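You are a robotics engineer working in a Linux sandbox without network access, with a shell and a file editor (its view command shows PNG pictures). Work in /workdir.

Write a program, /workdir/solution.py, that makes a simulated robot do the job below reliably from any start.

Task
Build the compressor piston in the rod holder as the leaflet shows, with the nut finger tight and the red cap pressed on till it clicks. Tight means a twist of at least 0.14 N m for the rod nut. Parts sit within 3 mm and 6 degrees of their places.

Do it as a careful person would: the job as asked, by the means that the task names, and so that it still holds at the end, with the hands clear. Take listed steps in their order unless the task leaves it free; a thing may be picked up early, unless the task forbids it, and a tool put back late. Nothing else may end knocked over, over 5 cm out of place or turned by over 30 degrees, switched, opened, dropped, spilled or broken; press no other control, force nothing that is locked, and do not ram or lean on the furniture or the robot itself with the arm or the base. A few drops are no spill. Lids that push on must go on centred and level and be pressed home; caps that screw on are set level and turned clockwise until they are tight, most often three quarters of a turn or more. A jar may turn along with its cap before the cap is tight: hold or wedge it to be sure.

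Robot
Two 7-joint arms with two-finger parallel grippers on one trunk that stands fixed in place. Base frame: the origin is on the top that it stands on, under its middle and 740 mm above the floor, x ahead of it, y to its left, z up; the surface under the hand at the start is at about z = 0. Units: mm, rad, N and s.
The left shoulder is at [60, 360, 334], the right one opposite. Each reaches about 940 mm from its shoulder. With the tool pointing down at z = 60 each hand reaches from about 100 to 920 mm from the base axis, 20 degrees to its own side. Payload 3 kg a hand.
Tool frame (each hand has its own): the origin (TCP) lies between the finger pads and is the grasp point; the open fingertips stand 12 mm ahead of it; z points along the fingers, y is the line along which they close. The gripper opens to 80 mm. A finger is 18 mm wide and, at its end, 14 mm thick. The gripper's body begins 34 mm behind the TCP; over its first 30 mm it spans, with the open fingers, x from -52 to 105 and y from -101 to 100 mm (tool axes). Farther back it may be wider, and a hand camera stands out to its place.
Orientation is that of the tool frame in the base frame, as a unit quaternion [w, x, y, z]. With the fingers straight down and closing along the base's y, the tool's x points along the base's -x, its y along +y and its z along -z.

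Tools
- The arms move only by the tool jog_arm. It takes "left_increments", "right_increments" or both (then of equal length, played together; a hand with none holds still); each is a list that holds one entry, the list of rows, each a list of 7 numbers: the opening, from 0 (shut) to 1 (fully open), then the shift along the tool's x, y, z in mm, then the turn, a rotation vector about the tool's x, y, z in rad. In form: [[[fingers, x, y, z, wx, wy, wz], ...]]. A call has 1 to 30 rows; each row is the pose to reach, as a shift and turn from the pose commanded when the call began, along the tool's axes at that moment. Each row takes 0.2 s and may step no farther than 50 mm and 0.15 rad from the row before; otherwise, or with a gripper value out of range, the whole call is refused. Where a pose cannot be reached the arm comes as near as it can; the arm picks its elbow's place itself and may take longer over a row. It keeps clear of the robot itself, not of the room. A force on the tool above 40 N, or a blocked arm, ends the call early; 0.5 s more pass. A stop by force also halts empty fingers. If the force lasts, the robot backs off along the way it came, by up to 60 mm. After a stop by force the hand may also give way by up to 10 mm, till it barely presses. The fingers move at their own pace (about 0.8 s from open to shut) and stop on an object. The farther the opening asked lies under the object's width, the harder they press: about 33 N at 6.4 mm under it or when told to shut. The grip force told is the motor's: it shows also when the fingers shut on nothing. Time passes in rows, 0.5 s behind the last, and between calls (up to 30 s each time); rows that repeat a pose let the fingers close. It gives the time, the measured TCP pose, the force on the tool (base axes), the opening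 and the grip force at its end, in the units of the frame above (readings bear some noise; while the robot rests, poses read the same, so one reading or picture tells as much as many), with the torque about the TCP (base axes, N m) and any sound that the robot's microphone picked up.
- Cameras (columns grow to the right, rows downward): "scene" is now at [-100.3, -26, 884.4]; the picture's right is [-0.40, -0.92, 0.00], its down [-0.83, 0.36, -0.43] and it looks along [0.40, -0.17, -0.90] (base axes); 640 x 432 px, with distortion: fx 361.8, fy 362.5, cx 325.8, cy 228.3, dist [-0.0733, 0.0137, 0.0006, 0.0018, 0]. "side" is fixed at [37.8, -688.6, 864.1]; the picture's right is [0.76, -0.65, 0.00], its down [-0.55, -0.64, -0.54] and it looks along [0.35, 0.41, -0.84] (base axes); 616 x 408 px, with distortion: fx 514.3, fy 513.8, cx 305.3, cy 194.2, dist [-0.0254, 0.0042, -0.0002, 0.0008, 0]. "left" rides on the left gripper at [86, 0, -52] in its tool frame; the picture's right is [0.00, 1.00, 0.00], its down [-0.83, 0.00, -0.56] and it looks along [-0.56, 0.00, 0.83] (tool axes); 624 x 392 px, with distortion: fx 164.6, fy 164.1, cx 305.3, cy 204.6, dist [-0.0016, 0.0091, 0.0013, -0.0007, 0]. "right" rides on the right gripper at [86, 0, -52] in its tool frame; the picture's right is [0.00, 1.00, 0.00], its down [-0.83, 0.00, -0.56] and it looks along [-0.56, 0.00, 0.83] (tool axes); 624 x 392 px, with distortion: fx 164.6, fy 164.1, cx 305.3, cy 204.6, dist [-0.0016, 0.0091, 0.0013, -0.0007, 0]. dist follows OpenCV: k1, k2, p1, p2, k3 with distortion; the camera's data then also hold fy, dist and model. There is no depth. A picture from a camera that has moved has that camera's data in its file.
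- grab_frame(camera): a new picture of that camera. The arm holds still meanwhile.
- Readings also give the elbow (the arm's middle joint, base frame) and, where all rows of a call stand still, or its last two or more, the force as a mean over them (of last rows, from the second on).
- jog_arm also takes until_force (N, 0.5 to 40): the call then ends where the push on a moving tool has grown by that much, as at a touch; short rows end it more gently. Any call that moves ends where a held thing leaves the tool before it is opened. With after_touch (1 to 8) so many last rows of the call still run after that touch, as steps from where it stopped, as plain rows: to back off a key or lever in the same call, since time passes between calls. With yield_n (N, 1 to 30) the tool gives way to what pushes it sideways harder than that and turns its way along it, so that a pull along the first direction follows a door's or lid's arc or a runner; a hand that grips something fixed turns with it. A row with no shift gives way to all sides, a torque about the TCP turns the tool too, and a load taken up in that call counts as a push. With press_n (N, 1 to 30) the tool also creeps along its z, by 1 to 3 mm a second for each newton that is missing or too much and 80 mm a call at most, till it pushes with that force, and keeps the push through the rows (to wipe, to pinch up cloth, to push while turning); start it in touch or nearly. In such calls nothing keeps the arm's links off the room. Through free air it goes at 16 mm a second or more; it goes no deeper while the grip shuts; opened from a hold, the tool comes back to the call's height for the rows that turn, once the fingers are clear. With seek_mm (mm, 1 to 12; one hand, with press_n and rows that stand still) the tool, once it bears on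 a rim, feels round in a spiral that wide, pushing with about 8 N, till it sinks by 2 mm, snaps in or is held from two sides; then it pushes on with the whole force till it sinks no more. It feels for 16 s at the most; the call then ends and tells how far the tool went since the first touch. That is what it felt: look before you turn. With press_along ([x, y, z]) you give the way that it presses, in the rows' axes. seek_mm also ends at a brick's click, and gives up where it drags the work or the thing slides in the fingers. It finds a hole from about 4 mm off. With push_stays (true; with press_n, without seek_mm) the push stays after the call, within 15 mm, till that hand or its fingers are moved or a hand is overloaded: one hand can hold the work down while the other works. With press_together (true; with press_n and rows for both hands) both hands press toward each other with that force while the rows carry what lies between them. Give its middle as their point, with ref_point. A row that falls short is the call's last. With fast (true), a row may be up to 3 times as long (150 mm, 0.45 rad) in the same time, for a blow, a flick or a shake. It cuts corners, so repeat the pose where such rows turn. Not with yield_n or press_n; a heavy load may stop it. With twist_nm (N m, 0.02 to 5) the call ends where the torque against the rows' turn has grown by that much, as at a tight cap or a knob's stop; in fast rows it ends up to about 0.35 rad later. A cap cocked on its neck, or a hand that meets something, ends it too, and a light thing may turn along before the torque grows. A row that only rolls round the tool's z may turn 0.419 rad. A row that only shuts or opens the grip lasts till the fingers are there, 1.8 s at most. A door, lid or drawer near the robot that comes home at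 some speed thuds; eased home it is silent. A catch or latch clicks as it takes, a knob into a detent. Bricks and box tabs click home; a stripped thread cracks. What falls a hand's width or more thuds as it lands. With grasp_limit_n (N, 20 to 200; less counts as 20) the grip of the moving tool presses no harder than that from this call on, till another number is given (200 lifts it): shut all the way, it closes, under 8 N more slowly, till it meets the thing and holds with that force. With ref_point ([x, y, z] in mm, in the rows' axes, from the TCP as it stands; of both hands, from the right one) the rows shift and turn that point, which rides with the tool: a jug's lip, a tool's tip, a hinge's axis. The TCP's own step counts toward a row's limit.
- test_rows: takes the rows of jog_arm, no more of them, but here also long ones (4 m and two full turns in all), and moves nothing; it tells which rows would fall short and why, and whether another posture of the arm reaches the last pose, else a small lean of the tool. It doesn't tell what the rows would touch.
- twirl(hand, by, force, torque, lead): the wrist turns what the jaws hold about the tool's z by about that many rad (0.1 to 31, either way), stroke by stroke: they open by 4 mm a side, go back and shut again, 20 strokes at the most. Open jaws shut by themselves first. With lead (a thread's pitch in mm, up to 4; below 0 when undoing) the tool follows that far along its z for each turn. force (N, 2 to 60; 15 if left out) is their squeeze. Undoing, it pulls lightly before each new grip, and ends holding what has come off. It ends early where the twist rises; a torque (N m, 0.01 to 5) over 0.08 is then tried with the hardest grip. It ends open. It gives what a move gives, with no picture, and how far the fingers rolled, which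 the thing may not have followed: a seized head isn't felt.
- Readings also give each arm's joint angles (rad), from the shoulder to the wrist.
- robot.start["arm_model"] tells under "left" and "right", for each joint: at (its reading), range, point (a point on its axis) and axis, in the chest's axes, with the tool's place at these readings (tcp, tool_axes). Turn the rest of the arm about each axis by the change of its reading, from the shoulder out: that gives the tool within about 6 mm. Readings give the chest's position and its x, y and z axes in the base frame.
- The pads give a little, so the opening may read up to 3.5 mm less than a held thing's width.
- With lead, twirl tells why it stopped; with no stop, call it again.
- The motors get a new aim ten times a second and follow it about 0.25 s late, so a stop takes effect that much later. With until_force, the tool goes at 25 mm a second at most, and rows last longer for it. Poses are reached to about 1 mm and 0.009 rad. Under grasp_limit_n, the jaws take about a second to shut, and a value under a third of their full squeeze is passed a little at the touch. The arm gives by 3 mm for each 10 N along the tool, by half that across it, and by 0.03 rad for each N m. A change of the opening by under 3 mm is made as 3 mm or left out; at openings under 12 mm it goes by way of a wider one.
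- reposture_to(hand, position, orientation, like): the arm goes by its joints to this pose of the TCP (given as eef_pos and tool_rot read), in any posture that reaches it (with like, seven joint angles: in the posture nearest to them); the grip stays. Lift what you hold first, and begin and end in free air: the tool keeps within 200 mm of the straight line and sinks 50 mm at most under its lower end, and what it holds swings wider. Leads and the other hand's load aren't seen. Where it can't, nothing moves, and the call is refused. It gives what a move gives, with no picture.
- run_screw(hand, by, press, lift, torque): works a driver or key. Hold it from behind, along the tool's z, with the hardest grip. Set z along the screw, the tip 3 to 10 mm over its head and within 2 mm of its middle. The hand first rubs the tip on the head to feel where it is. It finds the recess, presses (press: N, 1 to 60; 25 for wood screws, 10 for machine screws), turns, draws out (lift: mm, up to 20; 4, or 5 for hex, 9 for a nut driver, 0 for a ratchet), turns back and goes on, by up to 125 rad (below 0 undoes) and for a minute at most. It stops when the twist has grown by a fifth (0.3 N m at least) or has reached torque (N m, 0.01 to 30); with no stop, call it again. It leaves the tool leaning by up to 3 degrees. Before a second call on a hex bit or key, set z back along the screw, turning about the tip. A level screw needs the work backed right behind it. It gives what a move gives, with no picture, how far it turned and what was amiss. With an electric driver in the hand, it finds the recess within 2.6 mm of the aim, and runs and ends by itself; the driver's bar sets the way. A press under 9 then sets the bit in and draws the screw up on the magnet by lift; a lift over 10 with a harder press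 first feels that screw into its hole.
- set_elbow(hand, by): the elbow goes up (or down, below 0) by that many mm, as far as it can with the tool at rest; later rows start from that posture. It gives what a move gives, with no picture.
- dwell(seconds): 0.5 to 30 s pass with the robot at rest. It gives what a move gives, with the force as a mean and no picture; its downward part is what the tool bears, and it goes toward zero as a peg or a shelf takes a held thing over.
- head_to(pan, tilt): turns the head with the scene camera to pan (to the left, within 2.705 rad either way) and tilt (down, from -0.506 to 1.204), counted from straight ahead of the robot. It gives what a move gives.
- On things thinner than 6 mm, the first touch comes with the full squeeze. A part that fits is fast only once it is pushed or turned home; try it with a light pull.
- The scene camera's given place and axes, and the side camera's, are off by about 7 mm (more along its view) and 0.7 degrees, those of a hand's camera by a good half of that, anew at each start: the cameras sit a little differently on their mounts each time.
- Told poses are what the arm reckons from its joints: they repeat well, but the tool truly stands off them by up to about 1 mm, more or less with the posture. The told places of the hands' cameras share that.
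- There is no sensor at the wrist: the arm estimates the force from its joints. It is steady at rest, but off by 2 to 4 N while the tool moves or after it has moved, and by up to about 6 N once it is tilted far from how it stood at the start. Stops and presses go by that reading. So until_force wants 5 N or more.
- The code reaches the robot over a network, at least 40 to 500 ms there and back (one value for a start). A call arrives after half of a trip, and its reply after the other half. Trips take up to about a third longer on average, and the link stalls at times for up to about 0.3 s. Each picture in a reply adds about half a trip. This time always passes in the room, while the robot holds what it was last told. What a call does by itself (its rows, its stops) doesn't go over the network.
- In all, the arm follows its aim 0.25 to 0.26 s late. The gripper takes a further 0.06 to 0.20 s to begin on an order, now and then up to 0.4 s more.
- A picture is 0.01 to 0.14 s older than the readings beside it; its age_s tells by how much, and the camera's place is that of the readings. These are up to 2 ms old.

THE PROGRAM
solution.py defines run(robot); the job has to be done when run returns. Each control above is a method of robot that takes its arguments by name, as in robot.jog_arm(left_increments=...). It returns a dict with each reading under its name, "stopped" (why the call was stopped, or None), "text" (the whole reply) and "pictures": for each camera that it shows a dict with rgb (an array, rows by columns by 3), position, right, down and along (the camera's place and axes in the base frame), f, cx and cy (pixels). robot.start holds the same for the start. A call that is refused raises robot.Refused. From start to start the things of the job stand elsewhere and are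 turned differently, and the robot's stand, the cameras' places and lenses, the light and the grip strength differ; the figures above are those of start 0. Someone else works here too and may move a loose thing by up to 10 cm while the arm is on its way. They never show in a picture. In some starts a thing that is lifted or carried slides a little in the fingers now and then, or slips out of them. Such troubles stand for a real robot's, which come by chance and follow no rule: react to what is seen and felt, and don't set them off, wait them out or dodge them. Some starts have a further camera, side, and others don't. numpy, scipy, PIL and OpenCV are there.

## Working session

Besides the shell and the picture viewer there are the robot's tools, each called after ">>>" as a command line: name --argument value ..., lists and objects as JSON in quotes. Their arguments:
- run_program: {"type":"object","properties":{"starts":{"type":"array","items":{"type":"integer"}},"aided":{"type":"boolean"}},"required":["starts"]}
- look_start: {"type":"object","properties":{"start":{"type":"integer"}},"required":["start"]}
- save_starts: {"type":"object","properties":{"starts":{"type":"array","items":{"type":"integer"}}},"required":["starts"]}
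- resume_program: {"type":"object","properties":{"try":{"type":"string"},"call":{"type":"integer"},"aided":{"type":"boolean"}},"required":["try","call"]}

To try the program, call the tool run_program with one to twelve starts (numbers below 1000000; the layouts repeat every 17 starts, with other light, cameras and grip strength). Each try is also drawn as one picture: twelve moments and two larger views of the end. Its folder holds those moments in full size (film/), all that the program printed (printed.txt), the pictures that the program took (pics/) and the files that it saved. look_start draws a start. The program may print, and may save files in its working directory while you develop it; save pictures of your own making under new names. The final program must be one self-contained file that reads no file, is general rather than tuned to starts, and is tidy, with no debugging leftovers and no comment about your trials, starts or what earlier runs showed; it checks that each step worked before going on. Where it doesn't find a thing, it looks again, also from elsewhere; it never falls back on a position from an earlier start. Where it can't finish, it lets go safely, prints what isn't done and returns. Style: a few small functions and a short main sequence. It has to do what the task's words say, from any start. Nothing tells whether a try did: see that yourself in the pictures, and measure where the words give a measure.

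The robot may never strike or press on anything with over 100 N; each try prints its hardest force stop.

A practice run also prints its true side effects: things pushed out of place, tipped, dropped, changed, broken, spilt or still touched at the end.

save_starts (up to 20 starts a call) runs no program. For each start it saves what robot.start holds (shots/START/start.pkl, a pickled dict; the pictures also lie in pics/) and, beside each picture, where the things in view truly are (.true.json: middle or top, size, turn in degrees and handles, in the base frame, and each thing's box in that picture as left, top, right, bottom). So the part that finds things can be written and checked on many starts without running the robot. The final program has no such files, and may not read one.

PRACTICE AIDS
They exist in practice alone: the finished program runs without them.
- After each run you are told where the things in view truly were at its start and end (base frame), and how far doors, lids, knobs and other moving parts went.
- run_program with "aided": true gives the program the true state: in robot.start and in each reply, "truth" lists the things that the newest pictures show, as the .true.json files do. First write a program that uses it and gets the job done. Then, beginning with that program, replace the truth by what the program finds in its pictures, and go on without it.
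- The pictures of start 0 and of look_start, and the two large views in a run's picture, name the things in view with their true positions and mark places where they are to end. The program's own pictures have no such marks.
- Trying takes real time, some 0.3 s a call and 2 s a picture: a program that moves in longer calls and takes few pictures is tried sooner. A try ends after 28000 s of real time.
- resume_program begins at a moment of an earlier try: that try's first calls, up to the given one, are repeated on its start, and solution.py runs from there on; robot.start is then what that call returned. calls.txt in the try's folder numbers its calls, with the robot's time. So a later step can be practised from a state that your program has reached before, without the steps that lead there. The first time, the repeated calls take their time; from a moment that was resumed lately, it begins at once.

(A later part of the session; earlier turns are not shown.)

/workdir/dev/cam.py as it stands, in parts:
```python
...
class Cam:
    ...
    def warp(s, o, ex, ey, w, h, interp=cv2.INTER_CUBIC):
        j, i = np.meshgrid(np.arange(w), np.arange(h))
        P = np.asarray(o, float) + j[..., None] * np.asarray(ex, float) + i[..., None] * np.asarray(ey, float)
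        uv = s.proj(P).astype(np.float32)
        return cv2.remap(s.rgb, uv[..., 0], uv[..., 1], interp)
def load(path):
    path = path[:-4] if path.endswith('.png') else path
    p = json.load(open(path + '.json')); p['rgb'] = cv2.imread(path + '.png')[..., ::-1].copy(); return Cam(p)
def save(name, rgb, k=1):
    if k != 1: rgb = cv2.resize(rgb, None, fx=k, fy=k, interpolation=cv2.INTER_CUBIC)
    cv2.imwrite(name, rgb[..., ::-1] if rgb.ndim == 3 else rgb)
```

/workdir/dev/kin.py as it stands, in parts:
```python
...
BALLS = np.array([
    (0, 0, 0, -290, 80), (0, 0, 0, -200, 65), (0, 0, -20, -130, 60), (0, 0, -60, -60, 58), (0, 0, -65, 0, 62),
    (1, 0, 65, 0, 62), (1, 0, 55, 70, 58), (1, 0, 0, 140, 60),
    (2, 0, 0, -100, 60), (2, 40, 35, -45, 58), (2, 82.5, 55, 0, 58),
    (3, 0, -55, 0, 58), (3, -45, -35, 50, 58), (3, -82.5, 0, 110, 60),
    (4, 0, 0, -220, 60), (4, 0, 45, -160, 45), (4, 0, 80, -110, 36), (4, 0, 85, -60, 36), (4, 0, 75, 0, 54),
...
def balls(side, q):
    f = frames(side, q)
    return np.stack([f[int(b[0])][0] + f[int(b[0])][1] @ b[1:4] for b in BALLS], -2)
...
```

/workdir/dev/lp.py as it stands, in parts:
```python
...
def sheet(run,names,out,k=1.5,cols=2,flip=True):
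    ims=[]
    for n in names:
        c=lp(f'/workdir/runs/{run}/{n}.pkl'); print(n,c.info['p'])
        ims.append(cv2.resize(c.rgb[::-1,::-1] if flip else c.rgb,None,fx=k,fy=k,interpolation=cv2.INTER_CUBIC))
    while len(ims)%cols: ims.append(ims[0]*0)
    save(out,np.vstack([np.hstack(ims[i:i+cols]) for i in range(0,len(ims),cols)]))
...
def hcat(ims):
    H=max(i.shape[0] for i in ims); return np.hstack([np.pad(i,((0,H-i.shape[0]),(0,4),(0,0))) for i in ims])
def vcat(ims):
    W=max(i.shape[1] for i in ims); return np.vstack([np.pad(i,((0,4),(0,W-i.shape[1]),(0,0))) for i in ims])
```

```bash
cd /workdir && python3 - <<'EOF'
import sys; sys.path.insert(0,'dev')
from lp import *
exec(open('dev/base.py').read()); exec(open('dev/kin.py').read())
np.set_printoptions(precision=1,suppress=True,linewidth=150)
for q in ([-0.31, 0.39, 0.62, 2.94, 1.08, -0.26, -0.79],[-0.09, 0.24, 0.45, 2.97, 1.15, -0.12, -0.8],[-1.18, -0.44, 2.39, 2.73, -0.44, 0.6, -0.47]):
    B=balls('right',np.array(q)); D=np.linalg.norm(B[:,None]-B[None],axis=-1)-BALLS[:,4][:,None]-BALLS[:,4]
    D=D[15:,:8]; k=np.unravel_index(D.argmin(),D.shape); print(D.min(),k[0]+15,k[1])
ims=[]
for i in range(17):
    c=load(f'shots/{i}/pics/000_scene'); im=c.warp([900,800,0],[0,-3,0],[-3,0,0],520,330).copy()
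    for x in (700,750,800): cv2.line(im,(0,(900-x)//3),(520,(900-x)//3),(255,255,0),1)
    ims.append(im)
save('v/a.png',vcat([hcat(ims[i:i+3]) for i in (0,3,6)]))
sheet('008_start0',['gap','rider band_above','rider band_open','rider band_over'],'v/b.png')
EOF
```

```text
72.61396312046995 27 0
75.12567195524454 27 0
116.09559313644883 15 6
gap [ 360.9 -179.   133.5]
rider band_above [ 256.  -507.2   63.6]
rider band_open [ 255.7 -507.    17.5]
rider band_over [ 360.4 -179.6  228.7]
```

View /workdir/v/a.png

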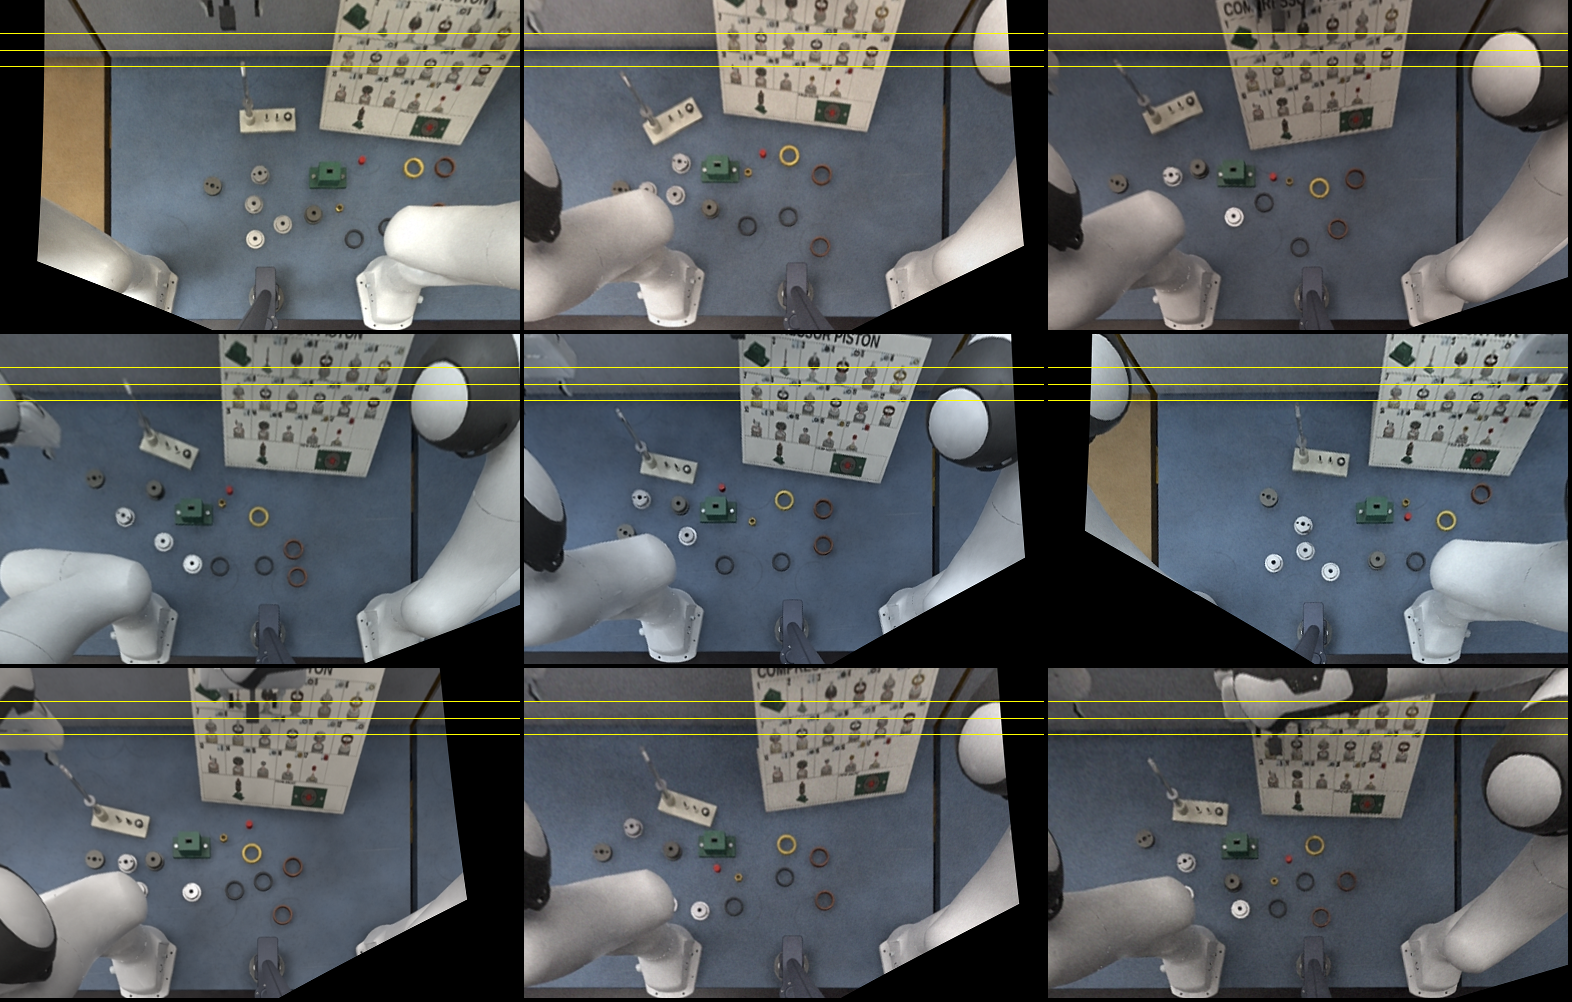

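View /workdir/v/b.png

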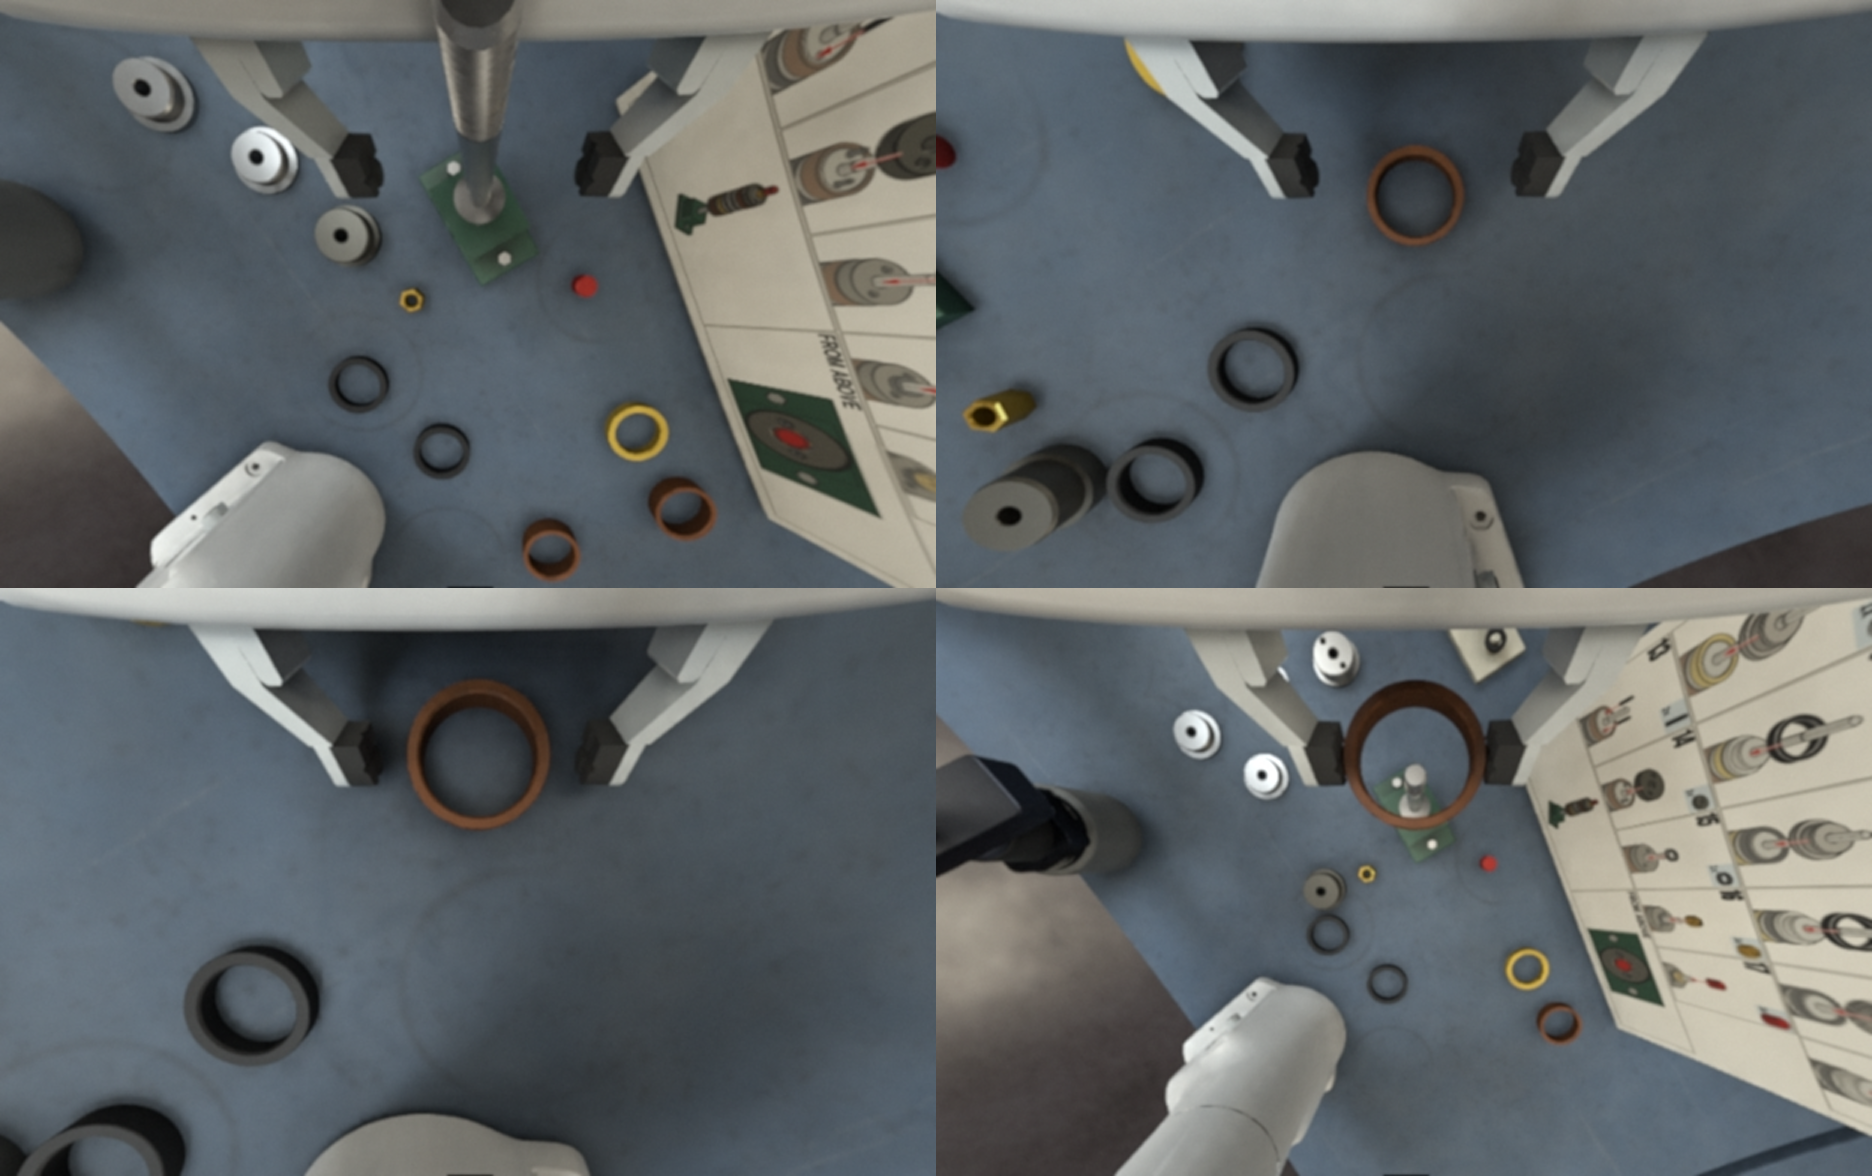

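```bash
cd /workdir; ls; ls dev v runs shots; for f in dev/base.py dev/kin.py dev/log.py dev/e2lib.py dev/e2.py dev/cam.py dev/lp.py; do echo "=== $f"; cat $f; done
```

```text
dev
pics
runs
shots
solution.py
start0
v
dev:
base.py
cam.py
e1.py
e2.py
e2lib.py
kin.py
log.py
lp.py

runs:
002_start0
003_start0
004_start0
005_start0
006_start0
007_start0
008_start0

shots:
0
1
10
11
12
13
14
15
16
2
3
4
5
6
7
8
9

v:
a.png
b.png
c.png
scenes0.png
scenes1.png
scenes2.png
=== dev/base.py
import os, pickle, time
import numpy as np, cv2
from scipy.spatial.transform import Rotation as Rot

DOWN = np.diag([-1.0, 1.0, -1.0])
def rz(a): return Rot.from_euler('z', a).as_matrix()
def ry(a): return Rot.from_euler('y', a).as_matrix()
def rx(a): return Rot.from_euler('x', a).as_matrix()
def ori(yaw=0.0, tilt=0.0):
    """yaw, tilt in degrees; tilt>0: fingers point forward (away from camera side)"""
    return rz(np.radians(yaw)) @ ry(-np.radians(tilt)) @ DOWN
def q2m(q): return Rot.from_quat([q[1], q[2], q[3], q[0]]).as_matrix()
def m2q(m):
    q = Rot.from_matrix(m).as_quat(); return [q[3], q[0], q[1], q[2]]

class Arm:
    def __init__(s, robot, side):
        s.robot, s.side = robot, side
        s.take(robot.start)
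        s.cp, s.cR = s.p.copy(), s.R.copy()
        s.grip = 1.0
    def take(s, r):
        s.r = r
        s.p = np.array(r[s.side + '_eef_pos']); s.R = q2m(r[s.side + '_tool_rot'])
        s.F = np.array(r[s.side + '_ft_force']); s.T = np.array(r[s.side + '_ft_torque'])
        s.w = r[s.side + '_gripper_width']
    def rows(s, p, R, grip, step=45, turn=0.14):
        d = s.cR.T @ (np.array(p, float) - s.cp); w = Rot.from_matrix(s.cR.T @ R).as_rotvec()
        n = int(max(1, np.ceil(np.linalg.norm(d) / step), np.ceil(np.linalg.norm(w) / turn)))
        return [[grip, *(d * (i + 1) / n), *(w * (i + 1) / n)] for i in range(n)]
    def go(s, p=None, R=None, grip=None, step=45, turn=0.14, hold=0, **kw):
        p = s.cp if p is None else np.array(p, float); R = s.cR if R is None else R
        if grip is not None: s.grip = grip
        while True:
            rows = s.rows(p, R, s.grip, step, turn)
            rows = rows + [rows[-1]] * hold
            last = len(rows) <= 30
            rows = rows[:30]
            r = s.robot.jog_arm(**{s.side + '_increments': [[[float(v) for v in x] for x in rows]]}, **kw)
            s.take(r)
            if r['stopped']:
                print('stopped:', r['stopped']); s.cp, s.cR = s.p.copy(), s.R.copy(); return r
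            s.cp = s.cp + s.cR @ np.array(rows[-1][1:4]); s.cR = s.cR @ Rot.from_rotvec(rows[-1][4:]).as_matrix()
            if last: return r
    def pic(s, name=None):
        r = s.robot.grab_frame(camera=s.side); s.last = r
        p = r['pictures'][s.side]
        if name: pickle.dump(dict(pic=p, p=s.p, R=s.R, w=s.w, truth=r.get('truth')), open(name + '.pkl', 'wb'))
        return p
=== dev/kin.py
SHOULDER = {'left': np.array([60., 360, 334]), 'right': np.array([60., -360, 334])}
SIGN = {'left': np.array([-1., 1, -1, 1, -1, 1, -1]), 'right': np.ones(7)}
LO = np.array([-2.862, -1.727, -2.862, 0.105, -2.862, -0.575, -3.647]); HI = np.array([2.862, 1.727, 2.862, 3.036, 2.862, 3.124, 2.076])
OFFSETS = np.array([[0, 0, 0], [0, 0, 0], [0, 0, 316], [82.5, 0, 0], [-82.5, 0, 384], [0, 0, 0], [-88, 0, 207.]])
def turn(axis, a):
    a = np.asarray(a, float); R = np.zeros(a.shape + (3, 3)); i, j = (axis + 1) % 3, (axis + 2) % 3
    R[..., axis, axis] = 1; R[..., i, i] = R[..., j, j] = np.cos(a); R[..., j, i] = np.sin(a); R[..., i, j] = -np.sin(a)
    return R
def frames(side, q):
    q = np.asarray(q, float) * SIGN[side]; R = np.broadcast_to(np.eye(3), q.shape[:-1] + (3, 3)); p = SHOULDER[side]; out = []
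    for k in range(7):
        p = p + R @ OFFSETS[k]; R = R @ turn(1 if k % 2 else 2, q[..., k]); out.append((p, R))
    return out
def postures(side, p, R, n=72):
    q7 = np.linspace(LO[6], HI[6], n) * SIGN[side][6]
    R6 = R @ turn(2, -q7); u = p - R6 @ OFFSETS[6] - SHOULDER[side]
    a, b = OFFSETS[2] + OFFSETS[3], OFFSETS[4]
    with np.errstate(invalid='ignore'):
        q4 = np.arccos(((u * u).sum(1) - a @ a - b @ b) / 2 / np.hypot(a[0], a[2]) / np.hypot(b[0], b[2])) + np.arctan2(a[0], a[2]) - np.arctan2(b[0], b[2])
        v = turn(1, -q4) @ a + b; w = np.einsum('nji,nj->ni', R6, u); out = []
        for s in (1, -1):
            q6 = np.arctan2(-w[:, 0], w[:, 2]) + s * np.arccos(v[:, 2] / np.hypot(w[:, 0], w[:, 2]))
            q6 = (q6 + 2) % (2 * np.pi) - 2
            R5 = R6 @ turn(1, -q6); w5 = np.einsum('nji,nj->ni', R5, u) / v[:, :1]
            q5 = np.arctan2(-w5[:, 1], w5[:, 0]); R3 = R5 @ turn(2, -q5) @ turn(1, -q4)
            for t in (1, -1):
                out.append(np.stack([np.arctan2(t * R3[:, 1, 2], t * R3[:, 0, 2]), t * np.arccos(R3[:, 2, 2]), np.arctan2(t * R3[:, 2, 1], -t * R3[:, 2, 0]), q4, q5, q6, q7], 1))
    q = np.concatenate(out) * SIGN[side]
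    return q[((q > LO) & (q < HI)).all(1)]

# frame, x, y, z, radius
BALLS = np.array([
    (0, 0, 0, -290, 80), (0, 0, 0, -200, 65), (0, 0, -20, -130, 60), (0, 0, -60, -60, 58), (0, 0, -65, 0, 62),
    (1, 0, 65, 0, 62), (1, 0, 55, 70, 58), (1, 0, 0, 140, 60),
    (2, 0, 0, -100, 60), (2, 40, 35, -45, 58), (2, 82.5, 55, 0, 58),
    (3, 0, -55, 0, 58), (3, -45, -35, 50, 58), (3, -82.5, 0, 110, 60),
    (4, 0, 0, -220, 60), (4, 0, 45, -160, 45), (4, 0, 80, -110, 36), (4, 0, 85, -60, 36), (4, 0, 75, 0, 54),
    (5, 0, 0, 0, 54), (5, -45, 0, 0, 50), (5, -88, 0, -35, 48), (5, -88, 0, 25, 47),
    (6, 0, 0, -140, 46), (6, -42, -42, -140, 30), (6, 0, 0, -105, 34), (6, -40, 0, -66, 21), (6, 92, 0, -64, 21), (6, 60, 0, -86, 10)]
    + [(6, 0, y, z, r) for y in (-82, -55, -27, 0, 27, 55, 82) for z, r in ((-56, 24), (-95, 26))]
    + [(6, 0, y, z, 12) for y in (-49, 49) for z in (0, -20)], float)
def balls(side, q):
    f = frames(side, q)
    return np.stack([f[int(b[0])][0] + f[int(b[0])][1] @ b[1:4] for b in BALLS], -2)
def gaps(a, ra, b, rb):
    return (np.linalg.norm(a[..., :, None, :] - b[..., None, :, :], axis=-1) - ra[:, None] - rb).min((-1, -2))
def robot_gap(side, q, other_q):
    B = balls(side, q); r = BALLS[:, 4]; far, near = BALLS[:, 0] >= 5, BALLS[:, 0] <= 1
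    far[18] = True
    other = 'left' if side == 'right' else 'right'
    mast = np.linspace([10, 0, 0], [-100, 0, 885], 14)
    return np.min([gaps(B[..., far, :], r[far], B[..., near, :], r[near]), gaps(B[..., 4:, :], r[4:], balls(other, other_q), r) - 20,
                   gaps(B[..., 4:, :], r[4:], mast, np.full(14, 60.))], 0)
def margin(q): return np.minimum(q - LO, HI - q).min(-1)
=== dev/log.py
class Log:
    def __init__(s, robot): s.robot = robot; s.start = robot.start; s.Refused = robot.Refused; s.n = 0; s.f = open('log.txt', 'w')
    def __getattr__(s, name):
        def call(**kw):
            s.n += 1
            side = kw.get('hand') or ('left' if 'left_increments' in kw else 'right')
            extra = {k: (np.round(v, 2).tolist() if isinstance(v, (list, float)) else v) for k, v in kw.items() if 'incr' not in k and k not in ('position', 'orientation', 'hand')}
            try: r = getattr(s.robot, name)(**kw)
            except s.Refused as e:
                s.n -= 1
                print('REFUSED', name, side, extra, e, file=s.f, flush=True); raise
            if 'time' in r:
                known = ('time', 'left_', 'right_', 'chest', 'head', 'left joints', 'right joints')
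                rest = [l for l in r['text'].split('\n') if not l.startswith(known)]
                print(s.n, name, side[0], 't', r['time'], 'p', r[side + '_eef_pos'], 'w', r[side + '_gripper_width'], r[side + '_grip_force'], 'F', r[side + '_ft_force'], 'T', r[side + '_ft_torque'],
                      'q', np.round(r[side + '_joint angles'], 2).tolist(), extra or '', ' | '.join(rest), file=s.f, flush=True)
            else: print(s.n, name, extra, r['text'], file=s.f, flush=True)
            return r
        return call
=== dev/e2lib.py
def best(a, p, Rs, other_q, near=0.05):
    out = []
    for R in Rs:
        q = postures(a.side, np.array(p, float), R)
        if len(q):
            B = balls(a.side, q)
            wall = np.minimum(700 - (B[..., 0] + BALLS[:, 4]).max(-1), (B[..., 8:23, 2] - BALLS[8:23, 4]).min(-1) - 60)
            sc = np.minimum(margin(q), 0.35) + np.minimum(np.minimum(robot_gap(a.side, q, other_q), wall), 60) / 150 - near * np.abs(q - a.r[a.side + '_joint angles']).sum(1)
            k = sc.argmax(); out.append((sc[k], q[k], R))
    return max(out, key=lambda o: o[0])[1:]
def posture(a, p, Rs):
    other = a.r[('left' if a.side == 'right' else 'right') + '_joint angles']
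    q, R = best(a, p, Rs, other)
    try: r = a.robot.reposture_to(hand=a.side, position=list(map(float, p)), orientation=list(map(float, m2q(R))), like=q.tolist())
    except a.robot.Refused as e:
        print(e); return a.go(p, R)
    a.take(r); a.cp, a.cR = np.array(p, float), R
def settle(a, p, R=None, n=2):
    R = a.cR if R is None else R
    a.go(p, R, hold=2)
    for i in range(n):
        print('  err', (a.p - p).round(2), Rot.from_matrix(a.R @ R.T).as_rotvec().round(4))
        a.go(a.cp + p - a.p, R @ a.R.T @ a.cR, hold=1)
    print('  err', (a.p - p).round(2), Rot.from_matrix(a.R @ R.T).as_rotvec().round(4))
def truth(a, *names):
    for t in a.last.get('truth') or []:
        if t['name'] in names: print('   ', t['name'], t['centre'], t['yaw'], t['tilt'])
G = np.array([-8, 0, 11.]); TILT = -41
def at(x, y, z, R): return np.array([x, y, z], float) - R @ G
def tpick(A, x, y, z, yaw, name, **kw):
    R = ori(yaw, TILT)
    posture(A, at(x, y, 230, R), [R]); A.go(grip=1)
    A.go(at(x, y, 50, R), hold=1); A.pic(name + '_above')
    A.go(at(x, y, z, R), step=15, hold=1); A.pic(name + '_open')
    A.go(grip=0, **kw); A.go(at(x, y, 40, R), step=10, hold=1); A.pic(name + '_held'); truth(A, name)
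    A.go(at(x, y, 230, R))
def tplace(A, z, yaw, name):
    R = ori(yaw, TILT)
    posture(A, at(360, -180, 230, R), [R])
    A.go(at(360, -180, 215, R), hold=1); A.pic(name + '_over'); truth(A, name)
    A.go(at(360, -180, z - 4, R), step=6, until_force=8); print(name, 'G at', A.p + A.R @ G); A.pic(name + '_down'); truth(A, name)
    A.go(grip=1); A.go(at(360, -180, 230, R)); A.pic(name + '_done'); truth(A, name, 'piston rod')
=== dev/e2.py
def run(robot):
    robot = Log(robot)
    L, A = Arm(robot, 'left'), Arm(robot, 'right')
    R = ori(60, TILT); u = rz(np.radians(60)) @ [1, 0, 0]
    posture(A, at(360, -180, 230, R), [R]); A.go(grip=1)
    A.go(at(360, -180, 120, R), step=6, until_force=6); print('G', A.p + A.R @ G); A.pic('gap')
    for s in (1, -1):
        A.go(at(360, -180, 120, R) + s * 20 * u, step=2, until_force=6); print('side', s, (A.p + A.R @ G - [360, -180, 0]) @ u)
        A.go(at(360, -180, 120, R))
    A.go(at(360, -180, 75, R), step=3, until_force=6); print('deep', A.p + A.R @ G)
    A.go(at(360, -180, 100, R))
    for s in (1, -1):
        A.go(at(360, -180, 100, R) + s * 20 * u, step=2, until_force=6); print('side', s, (A.p + A.R @ G - [360, -180, 0]) @ u)
        A.go(at(360, -180, 100, R))
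    A.go(at(360, -180, 230, R))
    R = ori(0, TILT)
    posture(A, at(320, -340, 230, R), [R]); A.go(at(320, -340, 15, R), grip=0.65); A.go(at(320, -340, -10, R), step=2, until_force=6); print('table', A.p, A.p + A.R @ G)
    A.go(at(320, -340, 15, R)); A.go([320, -340, 30], ori(0, 0));  A.go([320, -340, 0], step=2, until_force=6); print('table', A.p); A.go([320, -340, 230])
    tpick(A, 250, -138, 13, 120, 'bottom plate')
    tplace(A, 93, 90, 'bottom plate')
    tpick(A, 255, -507, 4, -30, 'rider band')
    tplace(A, 92, 60, 'rider band')
=== dev/cam.py
import json, pickle
import numpy as np, cv2
class Cam:
    def __init__(s, p):
        s.c = np.array(p['position'], float)
        M = np.array([p['right'], p['down'], p['along']], float)
        u, _, vt = np.linalg.svd(M); s.M = u @ vt
        s.K = np.array([[p['f'], 0, p['cx']], [0, p.get('fy', p['f']), p['cy']], [0, 0, 1.0]])
        s.d = np.array(p.get('dist', np.zeros(5)), float)
        s.rgb = p.get('rgb')
    def proj(s, P):
        P = np.asarray(P, float); q = (P - s.c) @ s.M.T
        x, y = q[..., 0] / q[..., 2], q[..., 1] / q[..., 2]; r2 = x * x + y * y
        k1, k2, p1, p2, k3 = s.d; f = 1 + r2 * (k1 + r2 * (k2 + r2 * k3))
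        u = x * f + 2 * p1 * x * y + p2 * (r2 + 2 * x * x); v = y * f + p1 * (r2 + 2 * y * y) + 2 * p2 * x * y
        return np.stack([u * s.K[0, 0] + s.K[0, 2], v * s.K[1, 1] + s.K[1, 2]], -1)
    def ray(s, uv):
        uv = np.asarray(uv, float); n = cv2.undistortPointsIter(uv.reshape(-1, 1, 2), s.K, s.d, None, None, (3, 30, 1e-9)).reshape(uv.shape)
        d = np.concatenate([n, np.ones(n.shape[:-1] + (1,))], -1) @ s.M
        return d / np.linalg.norm(d, axis=-1, keepdims=True)
    def at_z(s, uv, z):
        d = s.ray(uv); return s.c + d * ((z - s.c[2]) / d[..., 2:3])
    def warp(s, o, ex, ey, w, h, interp=cv2.INTER_CUBIC):
        j, i = np.meshgrid(np.arange(w), np.arange(h))
        P = np.asarray(o, float) + j[..., None] * np.asarray(ex, float) + i[..., None] * np.asarray(ey, float)
        uv = s.proj(P).astype(np.float32)
        return cv2.remap(s.rgb, uv[..., 0], uv[..., 1], interp)
def load(path):
    path = path[:-4] if path.endswith('.png') else path
    p = json.load(open(path + '.json')); p['rgb'] = cv2.imread(path + '.png')[..., ::-1].copy(); return Cam(p)
def save(name, rgb, k=1):
    if k != 1: rgb = cv2.resize(rgb, None, fx=k, fy=k, interpolation=cv2.INTER_CUBIC)
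    cv2.imwrite(name, rgb[..., ::-1] if rgb.ndim == 3 else rgb)
=== dev/lp.py
import sys; sys.path.insert(0,'/workdir/dev')
from cam import *
def lp(path):
    d=pickle.load(open(path,'rb')); c=Cam(d['pic']); c.info=d; return c
def sheet(run,names,out,k=1.5,cols=2,flip=True):
    ims=[]
    for n in names:
        c=lp(f'/workdir/runs/{run}/{n}.pkl'); print(n,c.info['p'])
        ims.append(cv2.resize(c.rgb[::-1,::-1] if flip else c.rgb,None,fx=k,fy=k,interpolation=cv2.INTER_CUBIC))
    while len(ims)%cols: ims.append(ims[0]*0)
    save(out,np.vstack([np.hstack(ims[i:i+cols]) for i in range(0,len(ims),cols)]))
def grid(c,o,ex,ey,xr,yr,s=0.25,step=10):
    """rectify plane o + a*ex + b*ey; a in xr (left to right), b in yr (top to bottom)"""
    ex=np.array(ex,float); ey=np.array(ey,float); sa=np.sign(xr[1]-xr[0])*s; sb=np.sign(yr[1]-yr[0])*s
    W=int(abs(xr[1]-xr[0])/s); H=int(abs(yr[1]-yr[0])/s)
    im=c.warp(np.array(o,float)+xr[0]*ex+yr[0]*ey,ex*sa,ey*sb,W,H).copy()
    ov=im.copy()
    for a in range(int(np.ceil(min(xr)/step))*step,int(max(xr))+1,step):
        x=int(round((a-xr[0])/sa)); cv2.line(ov,(x,0),(x,H),(255,255,0),1); cv2.putText(im,str(a),(x+1,10),0,0.33,(255,0,0),1)
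    for b in range(int(np.ceil(min(yr)/step))*step,int(max(yr))+1,step):
        y=int(round((b-yr[0])/sb)); cv2.line(ov,(0,y),(W,y),(255,255,0),1); cv2.putText(im,str(b),(0,y-1),0,0.33,(255,0,0),1)
    return cv2.addWeighted(im,0.8,ov,0.2,0)
def hcat(ims):
    H=max(i.shape[0] for i in ims); return np.hstack([np.pad(i,((0,H-i.shape[0]),(0,4),(0,0))) for i in ims])
def vcat(ims):
    W=max(i.shape[1] for i in ims); return np.vstack([np.pad(i,((0,4),(0,W-i.shape[1]),(0,0))) for i in ims])
```

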